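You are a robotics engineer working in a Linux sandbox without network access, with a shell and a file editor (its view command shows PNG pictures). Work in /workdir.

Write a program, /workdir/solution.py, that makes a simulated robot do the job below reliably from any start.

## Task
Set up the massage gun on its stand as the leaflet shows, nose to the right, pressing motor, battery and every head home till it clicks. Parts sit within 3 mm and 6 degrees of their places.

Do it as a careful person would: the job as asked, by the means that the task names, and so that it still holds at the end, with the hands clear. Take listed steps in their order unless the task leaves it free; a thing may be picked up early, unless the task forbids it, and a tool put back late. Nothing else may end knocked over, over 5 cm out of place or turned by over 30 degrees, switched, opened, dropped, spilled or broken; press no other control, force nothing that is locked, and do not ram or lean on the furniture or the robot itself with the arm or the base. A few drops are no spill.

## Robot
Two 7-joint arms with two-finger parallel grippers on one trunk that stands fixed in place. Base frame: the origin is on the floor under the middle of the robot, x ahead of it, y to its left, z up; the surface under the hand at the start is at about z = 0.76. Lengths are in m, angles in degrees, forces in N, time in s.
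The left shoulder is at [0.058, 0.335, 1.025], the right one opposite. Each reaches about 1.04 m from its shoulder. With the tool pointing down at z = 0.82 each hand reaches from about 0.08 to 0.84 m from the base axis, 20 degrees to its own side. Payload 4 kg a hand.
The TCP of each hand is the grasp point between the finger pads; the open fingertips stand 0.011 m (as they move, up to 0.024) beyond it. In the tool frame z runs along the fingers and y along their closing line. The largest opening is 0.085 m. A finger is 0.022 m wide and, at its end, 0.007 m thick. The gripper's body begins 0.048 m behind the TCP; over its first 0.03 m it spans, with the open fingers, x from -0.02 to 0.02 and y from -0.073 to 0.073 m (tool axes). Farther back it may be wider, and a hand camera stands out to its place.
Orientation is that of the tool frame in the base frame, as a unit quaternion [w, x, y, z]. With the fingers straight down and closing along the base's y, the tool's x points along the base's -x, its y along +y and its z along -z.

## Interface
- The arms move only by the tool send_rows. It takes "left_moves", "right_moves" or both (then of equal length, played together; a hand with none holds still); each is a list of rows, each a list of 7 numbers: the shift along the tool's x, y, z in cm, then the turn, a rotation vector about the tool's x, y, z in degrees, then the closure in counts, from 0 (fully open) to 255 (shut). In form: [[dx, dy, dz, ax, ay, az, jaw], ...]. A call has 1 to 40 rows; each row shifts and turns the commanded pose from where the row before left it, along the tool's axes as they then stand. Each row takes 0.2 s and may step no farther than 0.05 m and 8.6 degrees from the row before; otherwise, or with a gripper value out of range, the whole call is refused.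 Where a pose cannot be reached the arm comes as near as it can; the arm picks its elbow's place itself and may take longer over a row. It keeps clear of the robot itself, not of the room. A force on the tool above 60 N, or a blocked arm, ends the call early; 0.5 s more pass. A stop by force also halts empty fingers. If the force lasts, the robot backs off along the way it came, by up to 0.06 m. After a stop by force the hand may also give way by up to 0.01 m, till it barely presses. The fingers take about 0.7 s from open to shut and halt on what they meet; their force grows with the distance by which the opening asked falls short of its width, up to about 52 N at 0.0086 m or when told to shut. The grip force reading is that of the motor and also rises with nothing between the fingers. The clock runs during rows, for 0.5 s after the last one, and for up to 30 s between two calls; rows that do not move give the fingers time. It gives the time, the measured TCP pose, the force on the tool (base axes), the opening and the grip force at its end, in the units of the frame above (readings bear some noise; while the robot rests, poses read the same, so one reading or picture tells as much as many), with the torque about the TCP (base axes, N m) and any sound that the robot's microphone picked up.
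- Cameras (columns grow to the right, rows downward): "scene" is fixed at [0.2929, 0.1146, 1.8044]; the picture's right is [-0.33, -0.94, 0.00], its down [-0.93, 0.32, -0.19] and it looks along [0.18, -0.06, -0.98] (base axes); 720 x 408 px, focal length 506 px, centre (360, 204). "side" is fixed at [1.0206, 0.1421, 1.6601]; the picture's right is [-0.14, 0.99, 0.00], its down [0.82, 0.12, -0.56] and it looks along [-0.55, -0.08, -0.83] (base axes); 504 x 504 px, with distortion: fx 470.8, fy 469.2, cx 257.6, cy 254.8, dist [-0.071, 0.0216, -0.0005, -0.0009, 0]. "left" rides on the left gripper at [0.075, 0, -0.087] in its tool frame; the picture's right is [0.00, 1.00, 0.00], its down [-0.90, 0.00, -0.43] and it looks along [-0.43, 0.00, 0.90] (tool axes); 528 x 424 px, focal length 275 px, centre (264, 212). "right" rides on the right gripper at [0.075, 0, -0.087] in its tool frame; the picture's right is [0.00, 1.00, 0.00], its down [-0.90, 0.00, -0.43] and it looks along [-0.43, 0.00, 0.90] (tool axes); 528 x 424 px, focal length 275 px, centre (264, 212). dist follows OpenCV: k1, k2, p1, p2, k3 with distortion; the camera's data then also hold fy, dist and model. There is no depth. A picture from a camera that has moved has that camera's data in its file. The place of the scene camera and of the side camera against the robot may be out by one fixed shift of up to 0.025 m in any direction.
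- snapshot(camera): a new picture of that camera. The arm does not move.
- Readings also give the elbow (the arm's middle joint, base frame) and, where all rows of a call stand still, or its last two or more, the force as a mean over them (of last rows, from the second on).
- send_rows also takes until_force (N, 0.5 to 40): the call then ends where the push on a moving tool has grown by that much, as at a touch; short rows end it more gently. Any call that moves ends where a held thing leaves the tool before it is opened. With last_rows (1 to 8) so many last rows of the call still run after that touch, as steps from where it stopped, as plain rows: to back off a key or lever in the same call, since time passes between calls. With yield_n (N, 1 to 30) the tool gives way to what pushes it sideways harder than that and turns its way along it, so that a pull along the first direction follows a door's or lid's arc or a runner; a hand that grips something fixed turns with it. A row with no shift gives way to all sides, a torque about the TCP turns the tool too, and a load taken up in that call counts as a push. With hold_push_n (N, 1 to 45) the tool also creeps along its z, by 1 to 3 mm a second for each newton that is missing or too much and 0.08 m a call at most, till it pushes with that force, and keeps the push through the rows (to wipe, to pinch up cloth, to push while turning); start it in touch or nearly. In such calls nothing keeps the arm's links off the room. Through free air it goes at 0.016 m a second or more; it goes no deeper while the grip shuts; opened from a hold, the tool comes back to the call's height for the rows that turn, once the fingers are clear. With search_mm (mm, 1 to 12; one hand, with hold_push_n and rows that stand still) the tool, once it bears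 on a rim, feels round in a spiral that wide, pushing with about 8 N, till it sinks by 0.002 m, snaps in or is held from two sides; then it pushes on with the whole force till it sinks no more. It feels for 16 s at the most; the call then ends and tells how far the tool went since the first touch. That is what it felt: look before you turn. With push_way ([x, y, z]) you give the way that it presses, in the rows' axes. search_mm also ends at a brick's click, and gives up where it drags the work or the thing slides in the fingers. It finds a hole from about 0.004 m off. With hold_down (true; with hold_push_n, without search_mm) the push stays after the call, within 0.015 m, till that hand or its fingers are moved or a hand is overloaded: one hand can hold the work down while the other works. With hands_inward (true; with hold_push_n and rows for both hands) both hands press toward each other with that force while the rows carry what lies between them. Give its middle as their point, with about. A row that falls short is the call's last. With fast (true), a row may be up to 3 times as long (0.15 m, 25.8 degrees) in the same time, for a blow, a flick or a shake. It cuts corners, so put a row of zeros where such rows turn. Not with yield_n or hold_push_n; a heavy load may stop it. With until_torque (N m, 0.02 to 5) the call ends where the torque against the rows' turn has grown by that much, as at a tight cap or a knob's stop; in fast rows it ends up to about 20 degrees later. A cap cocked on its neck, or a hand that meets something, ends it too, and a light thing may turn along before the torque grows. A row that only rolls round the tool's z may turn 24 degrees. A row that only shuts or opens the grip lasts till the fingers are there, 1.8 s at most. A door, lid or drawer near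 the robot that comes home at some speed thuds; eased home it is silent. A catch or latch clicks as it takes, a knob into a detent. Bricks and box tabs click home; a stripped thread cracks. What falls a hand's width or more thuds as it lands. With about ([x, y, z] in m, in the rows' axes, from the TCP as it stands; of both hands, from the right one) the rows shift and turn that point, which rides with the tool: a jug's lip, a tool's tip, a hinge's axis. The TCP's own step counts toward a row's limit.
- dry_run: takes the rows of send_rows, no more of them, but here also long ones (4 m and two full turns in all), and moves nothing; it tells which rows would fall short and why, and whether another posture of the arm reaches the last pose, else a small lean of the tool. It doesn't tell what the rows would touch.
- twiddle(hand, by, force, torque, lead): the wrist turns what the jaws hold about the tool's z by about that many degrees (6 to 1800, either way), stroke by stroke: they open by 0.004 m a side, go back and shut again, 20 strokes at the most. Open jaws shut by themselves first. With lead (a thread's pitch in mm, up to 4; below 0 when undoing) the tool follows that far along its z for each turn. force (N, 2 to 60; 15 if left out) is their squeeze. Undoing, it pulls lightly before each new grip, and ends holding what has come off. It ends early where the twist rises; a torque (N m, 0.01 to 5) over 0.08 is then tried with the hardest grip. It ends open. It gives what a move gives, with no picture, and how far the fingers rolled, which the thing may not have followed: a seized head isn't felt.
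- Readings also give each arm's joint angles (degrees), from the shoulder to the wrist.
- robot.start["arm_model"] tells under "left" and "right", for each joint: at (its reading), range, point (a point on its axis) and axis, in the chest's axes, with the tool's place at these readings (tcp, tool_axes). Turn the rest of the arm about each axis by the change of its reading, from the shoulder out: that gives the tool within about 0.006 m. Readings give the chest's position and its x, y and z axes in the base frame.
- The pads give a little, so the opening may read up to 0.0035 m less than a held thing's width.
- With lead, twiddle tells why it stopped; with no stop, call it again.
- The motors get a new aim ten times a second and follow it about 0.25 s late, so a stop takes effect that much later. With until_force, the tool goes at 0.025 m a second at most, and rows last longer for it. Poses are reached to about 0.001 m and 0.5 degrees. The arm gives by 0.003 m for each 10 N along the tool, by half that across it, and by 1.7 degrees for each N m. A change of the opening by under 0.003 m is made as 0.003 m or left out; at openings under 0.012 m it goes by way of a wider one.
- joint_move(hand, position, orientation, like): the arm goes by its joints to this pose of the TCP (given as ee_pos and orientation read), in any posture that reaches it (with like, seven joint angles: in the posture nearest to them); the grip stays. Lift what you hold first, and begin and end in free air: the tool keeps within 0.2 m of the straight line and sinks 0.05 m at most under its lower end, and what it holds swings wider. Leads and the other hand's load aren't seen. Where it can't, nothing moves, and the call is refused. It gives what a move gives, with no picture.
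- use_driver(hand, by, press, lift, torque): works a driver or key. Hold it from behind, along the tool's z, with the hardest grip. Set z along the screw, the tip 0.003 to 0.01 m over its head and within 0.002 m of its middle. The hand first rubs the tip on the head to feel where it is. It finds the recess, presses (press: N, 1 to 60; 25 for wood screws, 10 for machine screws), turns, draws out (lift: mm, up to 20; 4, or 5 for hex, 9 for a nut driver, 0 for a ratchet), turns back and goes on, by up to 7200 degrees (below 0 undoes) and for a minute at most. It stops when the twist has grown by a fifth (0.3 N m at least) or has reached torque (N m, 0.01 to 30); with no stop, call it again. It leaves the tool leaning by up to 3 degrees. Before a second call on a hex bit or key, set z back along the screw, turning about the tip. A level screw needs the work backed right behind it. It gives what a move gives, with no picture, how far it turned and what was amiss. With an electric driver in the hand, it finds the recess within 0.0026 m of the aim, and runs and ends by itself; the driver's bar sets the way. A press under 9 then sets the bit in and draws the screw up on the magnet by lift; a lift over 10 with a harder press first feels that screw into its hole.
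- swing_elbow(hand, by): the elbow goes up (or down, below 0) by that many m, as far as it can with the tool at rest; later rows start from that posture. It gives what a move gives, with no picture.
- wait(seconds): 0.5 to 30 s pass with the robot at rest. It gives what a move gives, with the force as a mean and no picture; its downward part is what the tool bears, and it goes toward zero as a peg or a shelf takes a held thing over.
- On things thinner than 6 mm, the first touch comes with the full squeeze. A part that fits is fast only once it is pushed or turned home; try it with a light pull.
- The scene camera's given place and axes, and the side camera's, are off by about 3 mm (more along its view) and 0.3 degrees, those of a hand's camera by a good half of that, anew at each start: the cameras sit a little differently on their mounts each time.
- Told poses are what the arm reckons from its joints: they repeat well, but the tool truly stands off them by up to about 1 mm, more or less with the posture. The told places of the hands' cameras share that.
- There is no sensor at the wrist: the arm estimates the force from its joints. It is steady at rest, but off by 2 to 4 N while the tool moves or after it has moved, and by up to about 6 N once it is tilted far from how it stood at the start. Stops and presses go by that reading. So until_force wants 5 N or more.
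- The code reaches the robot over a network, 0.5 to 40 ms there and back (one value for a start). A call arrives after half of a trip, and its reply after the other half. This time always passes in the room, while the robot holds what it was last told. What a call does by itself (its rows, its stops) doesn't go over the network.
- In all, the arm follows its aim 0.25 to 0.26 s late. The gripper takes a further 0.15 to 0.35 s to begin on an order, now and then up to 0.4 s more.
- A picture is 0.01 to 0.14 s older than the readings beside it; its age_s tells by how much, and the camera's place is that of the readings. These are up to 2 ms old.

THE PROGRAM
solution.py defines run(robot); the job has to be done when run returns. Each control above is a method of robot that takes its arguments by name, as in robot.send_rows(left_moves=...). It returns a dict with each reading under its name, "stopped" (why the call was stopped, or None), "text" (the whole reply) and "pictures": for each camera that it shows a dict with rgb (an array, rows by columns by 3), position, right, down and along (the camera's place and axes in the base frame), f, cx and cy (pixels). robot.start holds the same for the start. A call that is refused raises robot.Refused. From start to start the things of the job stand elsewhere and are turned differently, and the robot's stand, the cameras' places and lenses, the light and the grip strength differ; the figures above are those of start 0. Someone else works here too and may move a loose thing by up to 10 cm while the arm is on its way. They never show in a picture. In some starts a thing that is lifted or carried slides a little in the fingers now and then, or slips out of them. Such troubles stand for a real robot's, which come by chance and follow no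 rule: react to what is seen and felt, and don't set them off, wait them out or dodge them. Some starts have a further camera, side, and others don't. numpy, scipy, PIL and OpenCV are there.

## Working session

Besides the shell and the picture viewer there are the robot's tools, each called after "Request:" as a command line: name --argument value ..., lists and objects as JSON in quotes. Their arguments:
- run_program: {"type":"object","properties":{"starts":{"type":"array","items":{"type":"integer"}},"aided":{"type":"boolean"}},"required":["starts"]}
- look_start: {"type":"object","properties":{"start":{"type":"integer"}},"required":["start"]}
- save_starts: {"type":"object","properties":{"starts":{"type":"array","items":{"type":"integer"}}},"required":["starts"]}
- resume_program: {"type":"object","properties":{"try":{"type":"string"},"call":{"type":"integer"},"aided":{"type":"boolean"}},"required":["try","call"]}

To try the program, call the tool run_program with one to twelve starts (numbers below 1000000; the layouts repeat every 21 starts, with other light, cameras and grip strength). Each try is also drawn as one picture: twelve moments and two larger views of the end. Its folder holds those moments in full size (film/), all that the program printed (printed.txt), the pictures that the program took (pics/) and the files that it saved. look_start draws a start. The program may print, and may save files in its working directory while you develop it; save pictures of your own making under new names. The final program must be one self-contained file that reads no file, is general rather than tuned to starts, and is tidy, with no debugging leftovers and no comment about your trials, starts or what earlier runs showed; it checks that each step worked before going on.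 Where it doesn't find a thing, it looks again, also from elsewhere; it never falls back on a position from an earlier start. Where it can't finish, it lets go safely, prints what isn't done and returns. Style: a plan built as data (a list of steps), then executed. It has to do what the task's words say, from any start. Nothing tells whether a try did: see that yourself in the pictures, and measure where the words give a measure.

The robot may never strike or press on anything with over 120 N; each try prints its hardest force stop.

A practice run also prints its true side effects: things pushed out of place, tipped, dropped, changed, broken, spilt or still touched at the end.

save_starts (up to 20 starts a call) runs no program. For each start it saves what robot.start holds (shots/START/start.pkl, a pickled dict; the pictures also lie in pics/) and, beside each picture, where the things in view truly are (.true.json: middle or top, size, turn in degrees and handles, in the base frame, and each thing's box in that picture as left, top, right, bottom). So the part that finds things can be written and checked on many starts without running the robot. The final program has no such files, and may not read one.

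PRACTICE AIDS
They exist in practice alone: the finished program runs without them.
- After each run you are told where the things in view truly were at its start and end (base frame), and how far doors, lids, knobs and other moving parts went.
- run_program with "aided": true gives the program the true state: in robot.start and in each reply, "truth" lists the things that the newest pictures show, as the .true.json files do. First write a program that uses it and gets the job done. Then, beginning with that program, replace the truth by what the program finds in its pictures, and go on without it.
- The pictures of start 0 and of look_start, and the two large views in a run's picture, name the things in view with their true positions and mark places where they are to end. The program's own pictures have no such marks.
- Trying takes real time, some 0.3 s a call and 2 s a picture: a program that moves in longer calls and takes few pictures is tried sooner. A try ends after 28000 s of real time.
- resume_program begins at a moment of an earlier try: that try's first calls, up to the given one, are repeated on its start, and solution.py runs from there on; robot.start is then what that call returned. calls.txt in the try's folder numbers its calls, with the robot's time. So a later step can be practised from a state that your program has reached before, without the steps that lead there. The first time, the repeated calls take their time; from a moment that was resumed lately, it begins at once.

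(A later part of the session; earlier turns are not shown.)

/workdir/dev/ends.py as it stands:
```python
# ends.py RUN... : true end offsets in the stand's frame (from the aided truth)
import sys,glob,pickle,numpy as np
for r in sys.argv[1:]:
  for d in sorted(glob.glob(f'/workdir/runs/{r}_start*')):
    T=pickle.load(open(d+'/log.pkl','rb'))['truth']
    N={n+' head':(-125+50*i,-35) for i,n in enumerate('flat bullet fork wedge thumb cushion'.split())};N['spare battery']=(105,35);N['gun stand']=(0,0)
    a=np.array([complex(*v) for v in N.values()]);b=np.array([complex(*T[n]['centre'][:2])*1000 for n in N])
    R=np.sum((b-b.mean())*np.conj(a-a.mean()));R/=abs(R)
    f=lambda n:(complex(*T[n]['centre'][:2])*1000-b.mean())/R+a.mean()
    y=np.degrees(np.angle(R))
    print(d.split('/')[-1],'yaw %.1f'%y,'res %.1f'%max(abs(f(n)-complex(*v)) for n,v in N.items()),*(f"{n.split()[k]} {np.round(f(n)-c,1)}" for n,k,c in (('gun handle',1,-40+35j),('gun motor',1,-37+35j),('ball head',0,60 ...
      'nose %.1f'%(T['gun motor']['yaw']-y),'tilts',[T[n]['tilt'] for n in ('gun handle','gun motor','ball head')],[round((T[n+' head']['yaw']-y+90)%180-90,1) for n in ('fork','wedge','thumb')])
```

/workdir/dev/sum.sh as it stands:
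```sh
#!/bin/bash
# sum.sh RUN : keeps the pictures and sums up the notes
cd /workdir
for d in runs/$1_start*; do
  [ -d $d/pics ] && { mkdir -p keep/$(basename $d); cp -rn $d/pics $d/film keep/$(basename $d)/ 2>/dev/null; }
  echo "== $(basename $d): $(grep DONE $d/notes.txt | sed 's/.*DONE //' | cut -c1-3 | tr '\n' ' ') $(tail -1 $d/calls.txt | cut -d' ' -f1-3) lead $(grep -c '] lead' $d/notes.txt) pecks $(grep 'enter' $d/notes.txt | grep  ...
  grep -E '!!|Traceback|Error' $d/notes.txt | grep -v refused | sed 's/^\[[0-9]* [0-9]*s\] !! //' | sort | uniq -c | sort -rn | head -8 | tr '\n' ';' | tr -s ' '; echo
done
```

Request:
run_program --starts '[430,431,871,872,1724,1301,2143,6120,3069,4214,5013,7346]' --aided true

```text
start 430: the program ran to its end; ended at 1767 s after 1113 calls; force stops 0; side effects: none; picture: runs/030_start430/film.png
truly, at the start (base frame, m): gun stand middle [0.665, 0.087, 0.79], turned 106.0 degrees; gun handle middle [0.598, -0.117, 0.836], turned 10.0 degrees; gun motor middle [0.62, 0.335, 0.819], turned -90.0 degrees; spare battery middle [0.772, -0.206, 0.793], turned 85.0 degrees; flat head middle [0.732, -0.139, 0.789], turned -126.0 degrees; bullet head middle [0.654, -0.176, 0.786], turned 162.0 degrees; fork head middle [0.566, -0.213, 0.775], turned 158.0 degrees; wedge head middle [0.698, 0.366, 0.814], turned 0.0 degrees; thumb head middle [0.773, 0.286, 0.814], turned 0.0 degrees; cushion head middle [0.698, 0.286, 0.812], turned 0.0 degrees; ball head middle [0.773, 0.366, 0.818], turned 0.0 degrees; red gym shorts middle [0.702, 0.566, 0.79], its own corners (two of the hem, then the upper outer ends) [[0.658, 0.453, 0.785], [0.631, 0.568, 0.761], [0.778, 0.602, 0.762], [0.678, 0.432, 0.767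]], the middle of its top edge [0.825, 0.531, 0.776], 19% lying open; drying board middle [0.697, 0.076, 0.779], turned -90.0 degrees
truly, at the end (base frame, m): gun stand middle [0.68, 0.09, 0.79], turned -96.0 degrees; gun handle middle [0.721, 0.126, 0.842], turned 50.0 degrees; gun motor middle [0.72, 0.123, 0.925], turned -96.0 degrees; spare battery middle [0.706, -0.018, 0.816], turned 159.0 degrees; flat head middle [0.659, 0.218, 0.816], turned -127.0 degrees; bullet head middle [0.654, 0.168, 0.825], turned 83.0 degrees; fork head middle [0.649, 0.118, 0.824], turned 84.0 degrees; wedge head middle [0.644, 0.068, 0.822], turned -95.0 degrees; thumb head middle [0.639, 0.019, 0.822], turned 86.0 degrees; cushion head middle [0.634, -0.031, 0.82], turned -22.0 degrees; ball head middle [0.71, 0.026, 0.932], turned -6.0 degrees; red gym shorts middle [0.702, 0.566, 0.79], its own corners (two of the hem, then the upper outer ends) [[0.658, 0.453, 0.785], [0.631, 0.568, 0.761], [0.778, 0.602, 0.762], [0.678, 0.432, 0.767]], the middle of its top edge [0.825, 0.531, 0.776], 19% lying open
truly, parts that move: grey latch tongue turns from 0 (shut) to 20 (open) degrees: 0 at the start, 0 to 0 on the way, 0 at the end; A-marked box front latch turns from 0 (shut) to 165 (open) degrees: 165 at the start, 165 to 165 on the way, 165 at the end; collar grip turns from 0 (shut) to 40 (open) degrees: -0 at the start, -0 to -0 on the way, -0 at the end; collar grip turns from 0 (shut) to 40 (open) degrees: -0 at the start, -0 to -0 on the way, -0 at the end; collar grip turns from 0 (shut) to 40 (open) degrees: -0 at the start, -0 to -0 on the way, -0 at the end; collar grip turns from 0 (shut) to 40 (open) degrees: -0 at the start, -0 to -0 on the way, -0 at the end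; kitchen scale tare button slides from 0 (shut) to 2 (open) mm: -0 at the start, -0 to -0 on the way, -0 at the end; collar grip turns from 0 (shut) to 40 (open) degrees: -0 at the start, -0 to -0 on the way, -0 at the end

start 431: the program ran to its end; ended at 1329 s after 855 calls; force stops 0; side effects: none; picture: runs/030_start431/film.png
truly, at the start (base frame, m): gun stand middle [0.65, -0.128, 0.79], turned 100.0 degrees; gun handle middle [0.567, -0.325, 0.836], turned -90.0 degrees; gun motor middle [0.567, 0.144, 0.819], turned -90.0 degrees; spare battery middle [0.74, -0.385, 0.793], turned -87.0 degrees; flat head middle [0.645, -0.325, 0.808], turned 0.0 degrees; bullet head middle [0.645, -0.405, 0.817], turned 0.0 degrees; fork head middle [0.565, -0.405, 0.815], turned 0.0 degrees; wedge head middle [0.645, 0.175, 0.814], turned 0.0 degrees; thumb head middle [0.72, 0.095, 0.814], turned 0.0 degrees; cushion head middle [0.645, 0.095, 0.812], turned 0.0 degrees; ball head middle [0.72, 0.175, 0.818], turned 0.0 degrees; drying board middle [0.645, -0.115, 0.779], turned -90.0 degrees; grey latch tongue middle [0.773, -0.274, 0.904], turned to 0.0 degrees (shut 0.0, open 20.0); red gym shorts middle [0.652, 0.366, 0.79], its own corners (two of the hem, then the upper outer ends) [[0.608, 0.253, 0.785], [0.581, 0.368, 0.761], [0.728, 0.402, 0.762], [0.628, 0.232, 0.767]], the middle of its top edge [0.775, 0.331, 0.776], 19% lying open; A-marked box front latch middle [0.783, -0.274, 0.911], turned to 165.0 degrees (shut 0.0, open 165.0)
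truly, at the end (base frame, m): gun stand middle [0.623, -0.104, 0.79], turned -92.0 degrees; gun handle middle [0.66, -0.066, 0.842], turned -64.0 degrees; gun motor middle [0.66, -0.069, 0.925], turned -92.0 degrees; spare battery middle [0.655, -0.21, 0.816], turned 94.0 degrees; flat head middle [0.593, 0.022, 0.816], turned 22.0 degrees; bullet head middle [0.591, -0.028, 0.825], turned 79.0 degrees; fork head middle [0.589, -0.078, 0.824], turned 89.0 degrees; wedge head middle [0.588, -0.128, 0.822], turned -91.0 degrees; thumb head middle [0.586, -0.178, 0.822], turned 87.0 degrees; cushion head middle [0.585, -0.228, 0.82], turned 5.0 degrees; ball head middle [0.657, -0.166, 0.932], turned 178.0 degrees; red gym shorts middle [0.652, 0.366, 0.79], its own corners (two of the hem, then the upper outer ends) [[0.608, 0.253, 0.785], [0.581, 0.368, 0.761], [0.728, 0.402, 0.762], [0.628, 0.232, 0.767]], the middle of its top edge [0.775, 0.331, 0.776], 19% lying open
truly, parts that move: grey latch tongue turns from 0 (shut) to 20 (open) degrees: 0 at the start, 0 to 0 on the way, 0 at the end; A-marked box front latch turns from 0 (shut) to 165 (open) degrees: 165 at the start, 165 to 165 on the way, 165 at the end; kitchen scale tare button slides from 0 (shut) to 2 (open) mm: -0 at the start, -0 to -0 on the way, -0 at the end; collar grip turns from 0 (shut) to 40 (open) degrees: -0 at the start, -0 to -0 on the way, -0 at the end

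start 871: the program ran to its end; ended at 1960 s after 1175 calls; force stops 0; side effects: none; picture: runs/030_start871/film.png
truly, at the start (base frame, m): gun stand middle [0.665, 0.087, 0.79], turned 106.0 degrees; gun handle middle [0.598, -0.117, 0.836], turned 10.0 degrees; gun motor middle [0.62, 0.335, 0.819], turned -90.0 degrees; spare battery middle [0.772, -0.206, 0.793], turned 85.0 degrees; flat head middle [0.732, -0.139, 0.789], turned -126.0 degrees; bullet head middle [0.654, -0.176, 0.786], turned 162.0 degrees; fork head middle [0.566, -0.213, 0.775], turned 158.0 degrees; wedge head middle [0.698, 0.366, 0.814], turned 0.0 degrees; thumb head middle [0.773, 0.286, 0.814], turned 0.0 degrees; cushion head middle [0.698, 0.286, 0.812], turned 0.0 degrees; ball head middle [0.773, 0.366, 0.818], turned 0.0 degrees; grey latch tongue middle [0.823, -0.074, 0.904], turned to 0.0 degrees (shut 0.0, open 20.0); A-marked box front latch middle [0.833, -0.074, 0.911], turned to 165.0 degrees (shut 0.0, open 165.0); drying board middle [0.697, 0.076, 0.779], turned -90.0 degrees; red gym shorts middle [0.702, 0.566, 0.79], its own corners (two of the hem, then the upper outer ends) [[0.658, 0.453, 0.785], [0.631, 0.568, 0.761], [0.778, 0.602, 0.762], [0.678, 0.432, 0.767]], the middle of its top edge [0.825, 0.531, 0.776], 19% lying open
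truly, at the end (base frame, m): gun stand middle [0.683, 0.089, 0.79], turned -98.0 degrees; gun handle middle [0.725, 0.124, 0.842], turned 38.0 degrees; gun motor middle [0.724, 0.121, 0.925], turned -98.0 degrees; spare battery middle [0.704, -0.02, 0.816], turned 144.0 degrees; flat head middle [0.666, 0.217, 0.817], turned -110.0 degrees; bullet head middle [0.659, 0.167, 0.825], turned 113.0 degrees; fork head middle [0.653, 0.118, 0.824], turned 82.0 degrees; wedge head middle [0.646, 0.069, 0.823], turned -98.0 degrees; thumb head middle [0.639, 0.019, 0.822], turned 85.0 degrees; cushion head middle [0.632, -0.031, 0.82], turned -13.0 degrees; ball head middle [0.711, 0.024, 0.932], turned -8.0 degrees; red gym shorts middle [0.702, 0.566, 0.79], its own corners (two of the hem, then the upper outer ends) [[0.658, 0.453, 0.785], [0.631, 0.568, 0.761], [0.778, 0.602, 0.762], [0.678, 0.432, 0.767]], the middle of its top edge [0.825, 0.531, 0.776], 19% lying open
truly, parts that move: grey latch tongue turns from 0 (shut) to 20 (open) degrees: 0 at the start, 0 to 0 on the way, 0 at the end; A-marked box front latch turns from 0 (shut) to 165 (open) degrees: 165 at the start, 165 to 165 on the way, 165 at the end; kitchen scale tare button slides from 0 (shut) to 2 (open) mm: -0 at the start, -0 to -0 on the way, -0 at the end; collar grip turns from 0 (shut) to 40 (open) degrees: -0 at the start, -0 to -0 on the way, -0 at the end; collar grip turns from 0 (shut) to 40 (open) degrees: -0 at the start, -0 to -0 on the way, -0 at the end; collar grip turns from 0 (shut) to 40 (open) degrees: -0 at the start, -0 to -0 on the way, -0 at the end; collar grip turns from 0 (shut) to 40 (open) degrees: -0 at the start, -0 to -0 on the way, -0 at the end

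start 872: the program ran to its end; ended at 1418 s after 915 calls; force stops 0; side effects: none; picture: runs/030_start872/film.png
truly, at the start (base frame, m): gun stand middle [0.65, -0.128, 0.79], turned 100.0 degrees; gun handle middle [0.567, -0.325, 0.836], turned -90.0 degrees; gun motor middle [0.567, 0.144, 0.819], turned -90.0 degrees; spare battery middle [0.74, -0.385, 0.793], turned -87.0 degrees; flat head middle [0.645, -0.325, 0.808], turned 0.0 degrees; bullet head middle [0.645, -0.405, 0.817], turned 0.0 degrees; fork head middle [0.565, -0.405, 0.815], turned 0.0 degrees; wedge head middle [0.645, 0.175, 0.814], turned 0.0 degrees; thumb head middle [0.72, 0.095, 0.814], turned 0.0 degrees; cushion head middle [0.645, 0.095, 0.812], turned 0.0 degrees; ball head middle [0.72, 0.175, 0.818], turned 0.0 degrees; grey latch tongue middle [0.773, -0.274, 0.904], turned to 0.0 degrees (shut 0.0, open 20.0); A-marked box front latch middle [0.783, -0.274, 0.911], turned to 165.0 degrees (shut 0.0, open 165.0); drying board middle [0.645, -0.115, 0.779], turned -90.0 degrees
truly, at the end (base frame, m): gun stand middle [0.623, -0.101, 0.79], turned -93.0 degrees; gun handle middle [0.661, -0.063, 0.842], turned -64.0 degrees; gun motor middle [0.661, -0.066, 0.925], turned -93.0 degrees; spare battery middle [0.654, -0.208, 0.816], turned 92.0 degrees; flat head middle [0.595, 0.026, 0.816], turned 25.0 degrees; bullet head middle [0.593, -0.025, 0.825], turned 82.0 degrees; fork head middle [0.59, -0.075, 0.824], turned 87.0 degrees; wedge head middle [0.588, -0.125, 0.822], turned -93.0 degrees; thumb head middle [0.585, -0.175, 0.822], turned 86.0 degrees; cushion head middle [0.583, -0.225, 0.82], turned -5.0 degrees; ball head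 middle [0.656, -0.163, 0.932], turned 176.0 degrees; red gym shorts middle [0.652, 0.366, 0.79], its own corners (two of the hem, then the upper outer ends) [[0.608, 0.253, 0.785], [0.581, 0.368, 0.761], [0.728, 0.402, 0.762], [0.628, 0.232, 0.767]], the middle of its top edge [0.775, 0.331, 0.776], 19% lying open
truly, parts that move: grey latch tongue turns from 0 (shut) to 20 (open) degrees: 0 at the start, 0 to 0 on the way, 0 at the end; A-marked box front latch turns from 0 (shut) to 165 (open) degrees: 165 at the start, 165 to 165 on the way, 165 at the end; kitchen scale tare button slides from 0 (shut) to 2 (open) mm: -0 at the start, -0 to -0 on the way, -0 at the end; collar grip turns from 0 (shut) to 40 (open) degrees: -0 at the start, -0 to -0 on the way, -0 at the end

start 1724: the program ran to its end; ended at 1147 s after 785 calls; force stops 0; side effects: none; picture: runs/030_start1724/film.png
truly, at the start (base frame, m): gun stand middle [0.556, -0.028, 0.79], turned -98.0 degrees; gun handle middle [0.519, -0.224, 0.836], turned -89.0 degrees; gun motor middle [0.513, 0.245, 0.819], turned -89.0 degrees; spare battery middle [0.686, -0.334, 0.793], turned -119.0 degrees; flat head middle [0.597, -0.223, 0.808], turned 1.0 degrees; bullet head middle [0.598, -0.303, 0.817], turned 1.0 degrees; fork head middle [0.474, -0.335, 0.777], turned -179.0 degrees; wedge head middle [0.59, 0.277, 0.814], turned 1.0 degrees; thumb head middle [0.666, 0.198, 0.814], turned 1.0 degrees; cushion head middle [0.591, 0.197, 0.812], turned 1.0 degrees; ball head middle [0.665, 0.278, 0.818], turned 1.0 degrees; grey latch tongue middle [0.723, -0.174, 0.904], turned to 0.0 degrees (shut 0.0, open 20.0); A-marked box front latch middle [0.733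, -0.174, 0.911], turned to 165.0 degrees (shut 0.0, open 165.0); drying board middle [0.594, -0.013, 0.779], turned -89.0 degrees
truly, at the end (base frame, m): gun stand middle [0.557, -0.028, 0.79], turned -98.0 degrees; gun handle middle [0.598, 0.007, 0.842], turned -64.0 degrees; gun motor middle [0.598, 0.004, 0.925], turned -99.0 degrees; spare battery middle [0.577, -0.137, 0.816], turned 137.0 degrees; flat head middle [0.542, 0.102, 0.816], turned 5.0 degrees; bullet head middle [0.534, 0.051, 0.825], turned 62.0 degrees; fork head middle [0.527, 0.002, 0.824], turned 82.0 degrees; wedge head middle [0.519, -0.047, 0.822], turned -99.0 degrees; thumb head middle [0.512, -0.097, 0.822], turned 83.0 degrees; cushion head middle [0.505, -0.146, 0.82], turned -3.0 degrees; ball head middle [0.583, -0.092, 0.932], turned 171.0 degrees; red gym shorts middle [0.602, 0.466, 0.79], its own corners (two of the hem, then the upper outer ends) [[0.558, 0.353, 0.785], [0.531, 0.468, 0.761], [0.678, 0.502, 0.762], [0.578, 0.332, 0.767]], the middle of its top edge [0.725, 0.431, 0.776], 19% lying open
truly, parts that move: grey latch tongue turns from 0 (shut) to 20 (open) degrees: 0 at the start, 0 to 0 on the way, 0 at the end; A-marked box front latch turns from 0 (shut) to 165 (open) degrees: 165 at the start, 165 to 165 on the way, 165 at the end; collar grip turns from 0 (shut) to 40 (open) degrees: -0 at the start, -0 to -0 on the way, -0 at the end; kitchen scale tare button slides from 0 (shut) to 2 (open) mm: -0 at the start, -0 to -0 on the way, -0 at the end; grey latch tongue turns from 0 (shut) to 20 (open) degrees: 0 at the start, 0 to 0 on the way, 0 at the end; grey latch tongue turns from 0 (shut) to 20 (open) degrees: 0 at the start, 0 to 0 on the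 way, 0 at the end

start 1301: the program ran to its end; ended at 1216 s after 805 calls; force stops 0; side effects: none; picture: runs/030_start1301/film.png
truly, at the start (base frame, m): gun stand middle [0.664, -0.059, 0.79], turned -93.0 degrees; gun handle middle [0.608, -0.295, 0.836], turned -133.0 degrees; gun motor middle [0.622, 0.203, 0.819], turned -93.0 degrees; spare battery middle [0.766, -0.335, 0.793], turned 164.0 degrees; flat head middle [0.728, -0.262, 0.789], turned -31.0 degrees; bullet head middle [0.675, -0.349, 0.817], turned -3.0 degrees; fork head middle [0.609, -0.426, 0.771], turned 167.0 degrees; wedge head middle [0.702, 0.23, 0.814], turned -3.0 degrees; thumb head middle [0.773, 0.147, 0.814], turned -3.0 degrees; cushion head middle [0.698, 0.15, 0.812], turned -3.0 degrees; ball head middle [0.777, 0.226, 0.818], turned -3.0 degrees
truly, at the end (base frame, m): gun stand middle [0.664, -0.058, 0.79], turned -93.0 degrees; gun handle middle [0.703, -0.02, 0.842], turned -78.0 degrees; gun motor middle [0.702, -0.023, 0.925], turned -93.0 degrees; spare battery middle [0.695, -0.165, 0.817], turned -65.0 degrees; flat head middle [0.636, 0.068, 0.816], turned -134.0 degrees; bullet head middle [0.634, 0.018, 0.825], turned 44.0 degrees; fork head middle [0.632, -0.032, 0.824], turned -93.0 degrees; wedge head middle [0.629, -0.082, 0.822], turned -92.0 degrees; thumb head middle [0.627, -0.132, 0.822], turned 87.0 degrees; cushion head middle [0.625, -0.182, 0.82], turned -6.0 degrees; ball head middle [0.698, -0.12, 0.932], turned 176.0 degrees; red gym shorts middle [0.702, 0.416, 0.79], its own corners (two of the hem, then the upper outer ends) [[0.658, 0.304, 0.785], [0.631, 0.418, 0.761], [0.778, 0.452, 0.762], [0.678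, 0.282, 0.767]], the middle of its top edge [0.825, 0.382, 0.776], 19% lying open
truly, parts that move: kitchen scale tare button slides from 0 (shut) to 2 (open) mm: -0 at the start, -0 to -0 on the way, -0 at the end; grey latch tongue turns from 0 (shut) to 20 (open) degrees: 0 at the start, 0 to 0 on the way, 0 at the end; A-marked box front latch turns from 0 (shut) to 165 (open) degrees: 165 at the start, 165 to 165 on the way, 165 at the end; collar grip turns from 0 (shut) to 40 (open) degrees: -0 at the start, -0 to -0 on the way, -0 at the end

start 2143: the program ran to its end; ended at 1090 s after 740 calls; force stops 0; side effects: none; picture: runs/030_start2143/film.png
truly, at the start (base frame, m): gun stand middle [0.608, -0.027, 0.79], turned -89.0 degrees; gun handle middle [0.709, -0.334, 0.836], turned 80.0 degrees; gun motor middle [0.549, 0.23, 0.819], turned -89.0 degrees; spare battery middle [0.776, -0.328, 0.786], turned -32.0 degrees; flat head middle [0.6, -0.225, 0.788], turned -117.0 degrees; bullet head middle [0.64, -0.317, 0.817], turned 1.0 degrees; fork head middle [0.519, -0.254, 0.782], turned -79.0 degrees; wedge head middle [0.626, 0.263, 0.814], turned 1.0 degrees; thumb head middle [0.703, 0.185, 0.814], turned 1.0 degrees; cushion head middle [0.628, 0.183, 0.812], turned 1.0 degrees; ball head middle [0.701, 0.265, 0.818], turned 1.0 degrees; red gym shorts middle [0.652, 0.466, 0.79], its own corners (two of the hem, then the upper outer ends) [[0.608, 0.354, 0.785], [0.581, 0.468, 0.761], [0.728, 0.502, 0.762], [0.628, 0.332, 0.767]], the middle of its top edge [0.775, 0.432, 0.776], 19% lying open; drying board middle [0.633, -0.027, 0.779], turned -89.0 degrees; massage gun leaflet middle [0.888, 0.179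, 0.893], turned -92.0 degrees
truly, at the end (base frame, m): gun stand middle [0.609, -0.027, 0.79], turned -89.0 degrees; gun handle middle [0.643, 0.014, 0.842], turned 83.0 degrees; gun motor middle [0.644, 0.01, 0.925], turned -88.0 degrees; spare battery middle [0.647, -0.131, 0.816], turned -95.0 degrees; flat head middle [0.572, 0.097, 0.816], turned -163.0 degrees; bullet head middle [0.573, 0.047, 0.825], turned 53.0 degrees; fork head middle [0.574, -0.003, 0.824], turned 92.0 degrees; wedge head middle [0.575, -0.053, 0.822], turned -88.0 degrees; thumb head middle [0.577, -0.103, 0.822], turned 90.0 degrees; cushion head middle [0.578, -0.153, 0.82], turned 16.0 degrees; ball head middle [0.646, -0.087, 0.932], turned -180.0 degrees; red gym shorts middle [0.652, 0.466, 0.79], its own corners (two of the hem, then the upper outer ends) [[0.608, 0.354, 0.785], [0.581, 0.468, 0.761], [0.728, 0.502, 0.762], [0.628, 0.332, 0.767]], the middle of its top edge [0.775, 0.432, 0.776], 19% lying open
truly, parts that move: grey latch tongue turns from 0 (shut) to 20 (open) degrees: 0 at the start, 0 to 0 on the way, 0 at the end; A-marked box front latch turns from 0 (shut) to 165 (open) degrees: 165 at the start, 165 to 165 on the way, 165 at the end; collar grip turns from 0 (shut) to 40 (open) degrees: -0 at the start, -0 to -0 on the way, -0 at the end; kitchen scale tare button slides from 0 (shut) to 2 (open) mm: -0 at the start, -0 to -0 on the way, -0 at the end

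start 6120: the program ran to its end; ended at 1085 s after 748 calls; force stops 0; side effects: none; picture: runs/030_start6120/film.png
truly, at the start (base frame, m): gun stand middle [0.624, 0.091, 0.79], turned -89.0 degrees; gun handle middle [0.551, -0.114, 0.836], turned 38.0 degrees; gun motor middle [0.564, 0.349, 0.819], turned -89.0 degrees; spare battery middle [0.717, -0.208, 0.793], turned -40.0 degrees; flat head middle [0.612, -0.108, 0.789], turned -85.0 degrees; bullet head middle [0.604, -0.181, 0.803], turned 124.0 degrees; fork head middle [0.611, -0.244, 0.783], turned -4.0 degrees; wedge head middle [0.642, 0.381, 0.814], turned 1.0 degrees; thumb head middle [0.719, 0.303, 0.814], turned 1.0 degrees; cushion head middle [0.644, 0.301, 0.812], turned 1.0 degrees; ball head middle [0.717, 0.383, 0.818], turned 1.0 degrees; grey latch tongue middle [0.773, -0.073, 0.904], turned to 0.0 degrees (shut 0.0, open 20.0); A-marked box front latch middle [0.783, -0.073, 0.911], turned to 165.0 degrees (shut 0.0, open 165.0); drying board middle [0.649, 0.091, 0.779], turned -89.0 degrees
truly, at the end (base frame, m): gun stand middle [0.624, 0.091, 0.79], turned -89.0 degrees; gun handle middle [0.66, 0.131, 0.842], turned 69.0 degrees; gun motor middle [0.66, 0.128, 0.925], turned -89.0 degrees; spare battery middle [0.663, -0.013, 0.816], turned 159.0 degrees; flat head middle [0.588, 0.215, 0.816], turned 134.0 degrees; bullet head middle [0.589, 0.165, 0.826], turned -115.0 degrees; fork head middle [0.59, 0.115, 0.824], turned 90.0 degrees; wedge head middle [0.591, 0.065, 0.822], turned -89.0 degrees; thumb head middle [0.592, 0.015, 0.822], turned -89.0 degrees; cushion head middle [0.593, -0.035, 0.82], turned -6.0 degrees; ball head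 middle [0.662, 0.031, 0.932], turned 6.0 degrees; red gym shorts middle [0.652, 0.566, 0.79], its own corners (two of the hem, then the upper outer ends) [[0.608, 0.454, 0.785], [0.581, 0.568, 0.761], [0.728, 0.602, 0.762], [0.628, 0.432, 0.767]], the middle of its top edge [0.775, 0.532, 0.776], 19% lying open
truly, parts that move: grey latch tongue turns from 0 (shut) to 20 (open) degrees: 0 at the start, 0 to 0 on the way, 0 at the end; A-marked box front latch turns from 0 (shut) to 165 (open) degrees: 165 at the start, 165 to 165 on the way, 165 at the end; kitchen scale tare button slides from 0 (shut) to 2 (open) mm: -0 at the start, -0 to -0 on the way, -0 at the end

start 3069: the program ran to its end; ended at 1106 s after 726 calls; force stops 0; side effects: none; picture: runs/030_start3069/film.png
truly, at the start (base frame, m): gun stand middle [0.618, -0.117, 0.79], turned -90.0 degrees; gun handle middle [0.544, -0.325, 0.836], turned 0.0 degrees; gun motor middle [0.564, 0.142, 0.819], turned -90.0 degrees; spare battery middle [0.717, -0.379, 0.793], turned 135.0 degrees; flat head middle [0.593, -0.355, 0.788], turned -143.0 degrees; bullet head middle [0.696, -0.527, 0.772], turned -84.0 degrees; fork head middle [0.522, -0.445, 0.777], turned 29.0 degrees; wedge head middle [0.641, 0.173, 0.814], turned 0.0 degrees; thumb head middle [0.717, 0.094, 0.814], turned 0.0 degrees; cushion head middle [0.642, 0.093, 0.812], turned 0.0 degrees; ball head middle [0.716, 0.174, 0.818], turned 0.0 degrees; grey latch tongue middle [0.773, -0.274, 0.904], turned to 0.0 degrees (shut 0.0, open 20.0); A-marked box front latch middle [0.783, -0.274, 0.911], turned to 165.0 degrees (shut 0.0, open 165.0); drying board middle [0.643, -0.117, 0.779],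 turned -90.0 degrees; red gym shorts middle [0.652, 0.366, 0.79], its own corners (two of the hem, then the upper outer ends) [[0.608, 0.253, 0.785], [0.581, 0.368, 0.761], [0.728, 0.402, 0.762], [0.628, 0.232, 0.767]], the middle of its top edge [0.775, 0.331, 0.776], 19% lying open
truly, at the end (base frame, m): gun stand middle [0.619, -0.117, 0.79], turned -90.0 degrees; gun handle middle [0.655, -0.076, 0.842], turned 33.0 degrees; gun motor middle [0.655, -0.079, 0.925], turned -89.0 degrees; spare battery middle [0.655, -0.221, 0.816], turned 179.0 degrees; flat head middle [0.584, 0.008, 0.816], turned 177.0 degrees; bullet head middle [0.584, -0.042, 0.825], turned -159.0 degrees; fork head middle [0.584, -0.092, 0.824], turned 90.0 degrees; wedge head middle [0.585, -0.142, 0.822], turned -90.0 degrees; thumb head middle [0.585, -0.192, 0.822], turned 90.0 degrees; cushion head middle [0.586, -0.242, 0.82], turned -3.0 degrees; ball head middle [0.656, -0.177, 0.932], turned 179.0 degrees; red gym shorts middle [0.652, 0.366, 0.79], its own corners (two of the hem, then the upper outer ends) [[0.608, 0.253, 0.785], [0.581, 0.368, 0.761], [0.728, 0.402, 0.762], [0.628, 0.232, 0.767]], the middle of its top edge [0.775, 0.331, 0.776], 19% lying open
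truly, parts that move: grey latch tongue turns from 0 (shut) to 20 (open) degrees: 0 at the start, 0 to 0 on the way, 0 at the end; A-marked box front latch turns from 0 (shut) to 165 (open) degrees: 165 at the start, 165 to 165 on the way, 165 at the end; kitchen scale tare button slides from 0 (shut) to 2 (open) mm: -0 at the start, -0 to -0 on the way, -0 at the end; collar grip turns from 0 (shut) to 40 (open) degrees: -0 at the start, -0 to -0 on the way, -0 at the end

start 4214: the program ran to its end; ended at 1203 s after 792 calls; force stops 0; side effects: none; picture: runs/030_start4214/film.png
truly, at the start (base frame, m): gun stand middle [0.659, -0.024, 0.79], turned -91.0 degrees; gun handle middle [0.591, -0.215, 0.836], turned -165.0 degrees; gun motor middle [0.609, 0.236, 0.819], turned -91.0 degrees; spare battery middle [0.776, -0.293, 0.793], turned -142.0 degrees; flat head middle [0.682, -0.234, 0.808], turned -1.0 degrees; bullet head middle [0.727, -0.324, 0.786], turned -124.0 degrees; fork head middle [0.643, -0.308, 0.785], turned -171.0 degrees; wedge head middle [0.688, 0.266, 0.814], turned -1.0 degrees; thumb head middle [0.762, 0.185, 0.814], turned -1.0 degrees; cushion head middle [0.687, 0.186, 0.812], turned -1.0 degrees; ball head middle [0.763, 0.265, 0.818], turned -1.0 degrees; grey latch tongue middle [0.823, -0.174, 0.904], turned to 0.0 degrees (shut 0.0, open 20.0); red gym shorts middle [0.702, 0.466, 0.79], its own corners (two of the hem, then the upper outer ends) [[0.658, 0.353, 0.785], [0.631, 0.468, 0.761], [0.778, 0.502, 0.762], [0.678, 0.332, 0.767]], the middle of its top edge [0.825, 0.431, 0.776], 19% lying open; A-marked box front latch middle [0.833, -0.174, 0.911], turned to 165.0 degrees (shut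 0.0, open 165.0); drying board middle [0.684, -0.024, 0.779], turned -91.0 degrees
truly, at the end (base frame, m): gun stand middle [0.66, -0.024, 0.79], turned -91.0 degrees; gun handle middle [0.697, 0.016, 0.842], turned 177.0 degrees; gun motor middle [0.697, 0.013, 0.925], turned -91.0 degrees; spare battery middle [0.695, -0.129, 0.816], turned -105.0 degrees; flat head middle [0.628, 0.102, 0.816], turned 18.0 degrees; bullet head middle [0.627, 0.052, 0.825], turned -168.0 degrees; fork head middle [0.626, 0.002, 0.824], turned 89.0 degrees; wedge head middle [0.626, -0.048, 0.822], turned -90.0 degrees; thumb head middle [0.625, -0.098, 0.822], turned 87.0 degrees; cushion head middle [0.624, -0.148, 0.82], turned 16.0 degrees; ball head middle [0.695, -0.085, 0.932], turned 178.0 degrees; red gym shorts middle [0.702, 0.466, 0.79], its own corners (two of the hem, then the upper outer ends) [[0.658, 0.353, 0.785], [0.631, 0.468, 0.761], [0.778, 0.502, 0.762], [0.678, 0.332, 0.767]], the middle of its top edge [0.825, 0.431, 0.776], 19% lying open
truly, parts that move: grey latch tongue turns from 0 (shut) to 20 (open) degrees: 0 at the start, 0 to 0 on the way, 0 at the end; A-marked box front latch turns from 0 (shut) to 165 (open) degrees: 165 at the start, 165 to 165 on the way, 165 at the end; kitchen scale tare button slides from 0 (shut) to 2 (open) mm: -0 at the start, -0 to -0 on the way, -0 at the end; collar grip turns from 0 (shut) to 40 (open) degrees: -0 at the start, -0 to -0 on the way, -0 at the end

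start 5013: the program ran to its end; ended at 1012 s after 684 calls; force stops 0; side effects: none; picture: runs/030_start5013/film.png
truly, at the start (base frame, m): gun stand middle [0.57, 0.085, 0.79], turned -90.0 degrees; gun handle middle [0.51, -0.138, 0.836], turned 172.0 degrees; gun motor middle [0.517, 0.344, 0.819], turned -90.0 degrees; spare battery middle [0.667, -0.165, 0.81], turned -90.0 degrees; flat head middle [0.595, -0.125, 0.808], turned 0.0 degrees; bullet head middle [0.648, -0.232, 0.786], turned 161.0 degrees; fork head middle [0.515, -0.205, 0.815], turned 0.0 degrees; wedge head middle [0.595, 0.375, 0.814], turned 0.0 degrees; thumb head middle [0.67, 0.295, 0.814], turned 0.0 degrees; cushion head middle [0.595, 0.295, 0.812], turned 0.0 degrees; ball head middle [0.67, 0.375, 0.818], turned 0.0 degrees; grey latch tongue middle [0.723, -0.074, 0.904], turned to 0.0 degrees (shut 0.0, open 20.0); A-marked box front latch middle [0.733, -0.074, 0.911], turned to 165.0 degrees (shut 0.0, open 165.0); red gym shorts middle [0.602, 0.566, 0.79], its own corners (two of the hem, then the upper outer ends) [[0.558, 0.453, 0.785], [0.531, 0.568, 0.761], [0.678, 0.602, 0.762], [0.578, 0.432, 0.767]], the middle of its top edge [0.725, 0.531, 0.776], 19% lying open; massage gun leaflet middle [0.851, 0.331, 0.893], turned -92.0 degrees; drying board middle [0.595, 0.085, 0.779], turned -90.0 degrees
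truly, at the end (base frame, m): gun stand middle [0.57, 0.085, 0.79], turned -90.0 degrees; gun handle middle [0.607, 0.125, 0.842], turned -167.0 degrees; gun motor middle [0.607, 0.122, 0.925], turned -90.0 degrees; spare battery middle [0.606, -0.02, 0.816], turned -71.0 degrees; flat head middle [0.536, 0.21, 0.816], turned -5.0 degrees; bullet head middle [0.536, 0.16, 0.825], turned 85.0 degrees; fork head middle [0.537, 0.11, 0.824], turned 90.0 degrees; wedge head middle [0.536, 0.06, 0.822], turned -90.0 degrees; thumb head middle [0.537, 0.01, 0.822], turned -90.0 degrees; cushion head middle [0.536, -0.04, 0.82], turned -12.0 degrees; ball head middle [0.607, 0.025, 0.932], turned 180.0 degrees; red gym shorts middle [0.602, 0.566, 0.79], its own corners (two of the hem, then the upper outer ends) [[0.558, 0.453, 0.785], [0.531, 0.568, 0.761], [0.678, 0.602, 0.762], [0.578, 0.432, 0.767]], the middle of its top edge [0.725, 0.531, 0.776], 19% lying open
truly, parts that move: grey latch tongue turns from 0 (shut) to 20 (open) degrees: 0 at the start, 0 to 0 on the way, 0 at the end; A-marked box front latch turns from 0 (shut) to 165 (open) degrees: 165 at the start, 165 to 165 on the way, 165 at the end; grey latch tongue turns from 0 (shut) to 20 (open) degrees: 0 at the start, 0 to 0 on the way, 0 at the end; grey latch tongue turns from 0 (shut) to 20 (open) degrees: 0 at the start, 0 to 0 on the way, 0 at the end; kitchen scale tare button slides from 0 (shut) to 2 (open) mm: -0 at the start, -0 to -0 on the way, -0 at the end

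start 7346: the program ran to its end; ended at 1134 s after 773 calls; force stops 0; side effects: none; picture: runs/030_start7346/film.png
truly, at the start (base frame, m): gun stand middle [0.561, -0.012, 0.79], turned -91.0 degrees; gun handle middle [0.638, -0.338, 0.836], turned 135.0 degrees; gun motor middle [0.512, 0.248, 0.819], turned -91.0 degrees; spare battery middle [0.668, -0.261, 0.793], turned -151.0 degrees; flat head middle [0.582, -0.222, 0.808], turned -1.0 degrees; bullet head middle [0.542, -0.308, 0.786], turned -95.0 degrees; fork head middle [0.504, -0.38, 0.771], turned -12.0 degrees; wedge head middle [0.591, 0.278, 0.814], turned -1.0 degrees; thumb head middle [0.664, 0.197, 0.814], turned -1.0 degrees; cushion head middle [0.589, 0.198, 0.812], turned -1.0 degrees; ball head middle [0.666, 0.277, 0.818], turned -1.0 degrees; red gym shorts middle [0.602, 0.466, 0.79], its own corners (two of the hem, then the upper outer ends) [[0.558, 0.354, 0.785], [0.531, 0.468, 0.761], [0.678, 0.502, 0.762], [0.578, 0.332, 0.767]], the middle of its top edge [0.725, 0.432, 0.776], 19% lying open; grey latch tongue middle [0.723, -0.173, 0.904], turned to 0.0 degrees (shut 0.0, open 20.0); A-marked box front latch middle [0.733, -0.173, 0.911], turned to 165.0 degrees (shut 0.0, open 165.0); drying board middle [0.586, -0.012, 0.779], turned -91.0 degrees; massage gun leaflet middle [0.845, 0.167, 0.893], turned -88.0 degrees
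truly, at the end (base frame, m): gun stand middle [0.561, -0.012, 0.79], turned -91.0 degrees; gun handle middle [0.598, 0.028, 0.842], turned 169.0 degrees; gun motor middle [0.598, 0.025, 0.925], turned -91.0 degrees; spare battery middle [0.596, -0.117, 0.816], turned 124.0 degrees; flat head middle [0.53, 0.114, 0.816], turned 68.0 degrees; bullet head middle [0.529, 0.064, 0.825], turned -177.0 degrees; fork head middle [0.528, 0.014, 0.824], turned 89.0 degrees; wedge head middle [0.527, -0.036, 0.822], turned -92.0 degrees; thumb head middle [0.526, -0.086, 0.822], turned 88.0 degrees; cushion head middle [0.525, -0.136, 0.82], turned -34.0 degrees; ball head middle [0.596, -0.072, 0.932], turned 179.0 degrees; red gym shorts middle [0.602, 0.466, 0.79], its own corners (two of the hem, then the upper outer ends) [[0.558, 0.354, 0.785], [0.531, 0.468, 0.761], [0.678, 0.502, 0.762], [0.578, 0.332, 0.767]], the middle of its top edge [0.725, 0.432, 0.776], 19% lying open
truly, parts that move: grey latch tongue turns from 0 (shut) to 20 (open) degrees: 0 at the start, 0 to 0 on the way, 0 at the end; A-marked box front latch turns from 0 (shut) to 165 (open) degrees: 165 at the start, 165 to 165 on the way, 165 at the end; kitchen scale tare button slides from 0 (shut) to 2 (open) mm: -0 at the start, -0 to -0 on the way, -0 at the end; collar grip turns from 0 (shut) to 40 (open) degrees: -0 at the start, -0 to -0 on the way, -0 at the end
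```

```bash
cd /workdir; dev/sum.sh 030 2>&1 | cut -c1-260; python3 dev/ends.py 030 2>&1 | sed 's/np.float64//g' | cut -c1-200; for s in 430 431 871 872; do echo == $s; grep -E 'swivel|follow_stand|!!|survey' runs/030_start$s/notes.txt | cut -c1-200; done
```

```text
== 030_start1301: bat han mot bal for wed thu cus bul fla  805 1216.0 s lead 0 pecks 0
 1 the ball has slipped out of the fingers;
== 030_start1724: bat han mot bal for wed thu cus bul fla  785 1146.8 s lead 0 pecks 0

== 030_start2143: bat han mot bal for wed thu cus bul fla  740 1090.0 s lead 0 pecks 0

== 030_start3069: bat han mot bal for wed thu cus bul fla  726 1105.7 s lead 0 pecks 0

== 030_start4214: bat han mot bal for wed thu cus bul fla  792 1203.4 s lead 0 pecks 0

== 030_start430: bat han mot bal for wed thu cus bul fla  1111 1767.1 s lead 2 pecks 0

== 030_start431: bat han mot bal for wed thu cus bul fla  855 1329.3 s lead 0 pecks 1

== 030_start5013: bat han mot bal for wed thu cus bul fla  684 1012.4 s lead 0 pecks 1

== 030_start6120: bat han mot bal for wed thu cus bul fla  748 1084.9 s lead 0 pecks 0

== 030_start7346: bat han mot bal for wed thu cus bul fla  773 1133.9 s lead 0 pecks 1

== 030_start871: bat han mot bal for wed thu cus fla bul  1175 1959.6 s lead 0 pecks 1
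 6 no grasp gets at the bullet; 1 the fingers missed the bullet; 1 the bullet doesn't come free;
== 030_start872: bat han mot bal for wed thu cus bul fla  915 1417.8 s lead 0 pecks 0

030_start1301 yaw -92.6 res 1.3 handle (-0.2+1j) motor (-0.2+0.1j) ball (-0.1+0.6j) nose -0.4 tilts [0, 0, 90] [(-0.4), (0.6), (-0.4)]
030_start1724 yaw -98.5 res 1.0 handle (-0.3-0.3j) motor (-0.4+0.2j) ball (-0.2-0.5j) nose -0.5 tilts [0, 0, 90] [(0.5), (-0.5), (1.5)]
030_start2143 yaw -88.6 res 0.7 handle (-0.3-0.7j) motor (0.8+0.2j) ball (0.8-0.1j) nose 0.6 tilts [0, 0, 90] [(0.6), (0.6), (-1.4)]
030_start3069 yaw -89.6 res 0.6 handle (-0.4+0.8j) motor (-0.4+0.8j) ball (0.6+1j) nose 0.6 tilts [0, 0, 90] [(-0.4), (-0.4), (-0.4)]
030_start4214 yaw -90.8 res 1.0 handle (-0.1+0.5j) motor (-0.1+0.6j) ball (1-0.1j) nose -0.2 tilts [0, 0, 90] [(-0.2), (0.8), (-2.2)]
030_start430 yaw -95.7 res 1.2 handle (0.1+1j) motor (0.2+0.3j) ball (0.7-0j) nose -0.3 tilts [0, 0, 90] [(-0.3), (0.7), (1.7)]
030_start431 yaw -91.8 res 0.5 handle (0.8+0.2j) motor (0.8+0.3j) ball (0.8+0.4j) nose -0.2 tilts [0, 0, 90] [(0.8), (0.8), (-1.2)]
030_start5013 yaw -90.0 res 1.1 handle 0.9j motor 0.9j ball 0.8j nose -0.0 tilts [0, 0, 90] [(-0.0), (-0.0), (-0.0)]
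030_start6120 yaw -88.8 res 1.3 handle (0.6+0.5j) motor (0.6+0.5j) ball (0.6+0.4j) nose -0.2 tilts [0, 0, 90] [(-1.2), (-0.2), (-0.2)]
030_start7346 yaw -91.1 res 1.4 handle (-0.3-0.1j) motor (-0.3-0j) ball (-0.3-0.3j) nose 0.1 tilts [0, 0, 90] [(0.1), (-0.9), (-0.9)]
030_start871 yaw -97.8 res 0.8 handle (-0.7+1.1j) motor (-0.6+0.5j) ball (0.3+0.8j) nose -0.2 tilts [0, 0, 90] [(-0.2), (-0.2), (2.8)]
030_start872 yaw -92.8 res 1.0 handle (-0.2+0.3j) motor (-0.2+0.4j) ball (-0.1+0.1j) nose -0.2 tilts [0, 0, 90] [(-0.2), (-0.2), (-1.2)]
== 430
[80 160s] swivel to -178
[103 192s] follow_stand 12.8mm 6.3deg yaw 176.2 err[-0.4 -0.4 -0.1] t0/0 board err[0.2 -0.0 -0.7] t0/0
[127 246s] swivel to -164
[147 271s] follow_stand 7.3mm 3.7deg yaw -167.3 err[-0.2 -0.5 -0.3] t0/0 board err[-0.2 0.4 -0.7] t0/0
[173 328s] swivel to -94
[196 362s] follow_stand 15.2mm 1.6deg yaw -95.8 err[1.6 0.2 -0.1] t0/0 board err[0.3 -0.3 -0.8] t0/0
[442 735s] !! joint_move was refused: it found no way there; nothing moved
[445 738s] !! joint_move was refused: it found no way there; nothing moved
== 431
[83 168s] swivel to 180
[104 198s] follow_stand 12.1mm 4.9deg yaw 174.7 err[0.5 -0.9 -0.1] t0/0 board err[1.2 -0.9 -0.5] t0/0
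[132 260s] swivel to -93
[145 275s] follow_stand 19.0mm 5.7deg yaw -98.8 err[0.7 -0.3 -0.2] t0/0 board err[0.3 -2.9 -0.6] t0/0
[164 322s] swivel to -90
[185 356s] follow_stand 14.1mm 1.5deg yaw -91.6 err[1.2 -0.5 -0.1] t0/0 board err[2.0 -1.1 -0.6] t0/0
== 871
[86 169s] swivel to -178
[102 193s] follow_stand 11.2mm 6.6deg yaw 175.8 err[-0.8 -0.7 0.3] t0/0 board err[0.1 2.4 -0.1] t0/0
[122 247s] swivel to -162
[136 262s] follow_stand 7.3mm 3.0deg yaw -165.3 err[0.8 -0.5 0.6] t0/0 board err[1.3 0.2 -0.0] t0/0
[158 312s] swivel to -95
[178 345s] follow_stand 16.0mm 2.5deg yaw -97.7 err[1.1 0.9 0.4] t0/0 board err[0.0 -0.1 -0.0] t0/0
[799 1285s] !! the fingers missed the bullet
[832 1348s] !! the bullet doesn't come free
[860 1412s] !! no grasp gets at the bullet
[873 1432s] !! no grasp gets at the bullet
[884 1447s] !! no grasp gets at the bullet
[895 1461s] !! no grasp gets at the bullet
[903 1470s] !! no grasp gets at the bullet
[919 1501s] !! no grasp gets at the bullet
== 872
[83 171s] swivel to 180
[104 203s] follow_stand 12.2mm 4.1deg yaw 175.5 err[0.5 -1.1 -0.5] t0/0 board err[1.0 0.9 -0.8] t0/0
[132 264s] swivel to -90
[202 369s] follow_stand 21.8mm 10.5deg yaw -100.4 err[1.4 -0.9 -0.2] t0/0 board err[0.7 -0.2 -0.6] t0/0
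[224 421s] swivel to -90
[238 444s] follow_stand 13.5mm 2.7deg yaw -92.7 err[1.2 0.1 -0.5] t0/0 board err[1.0 -0.6 -0.8] t0/0
```

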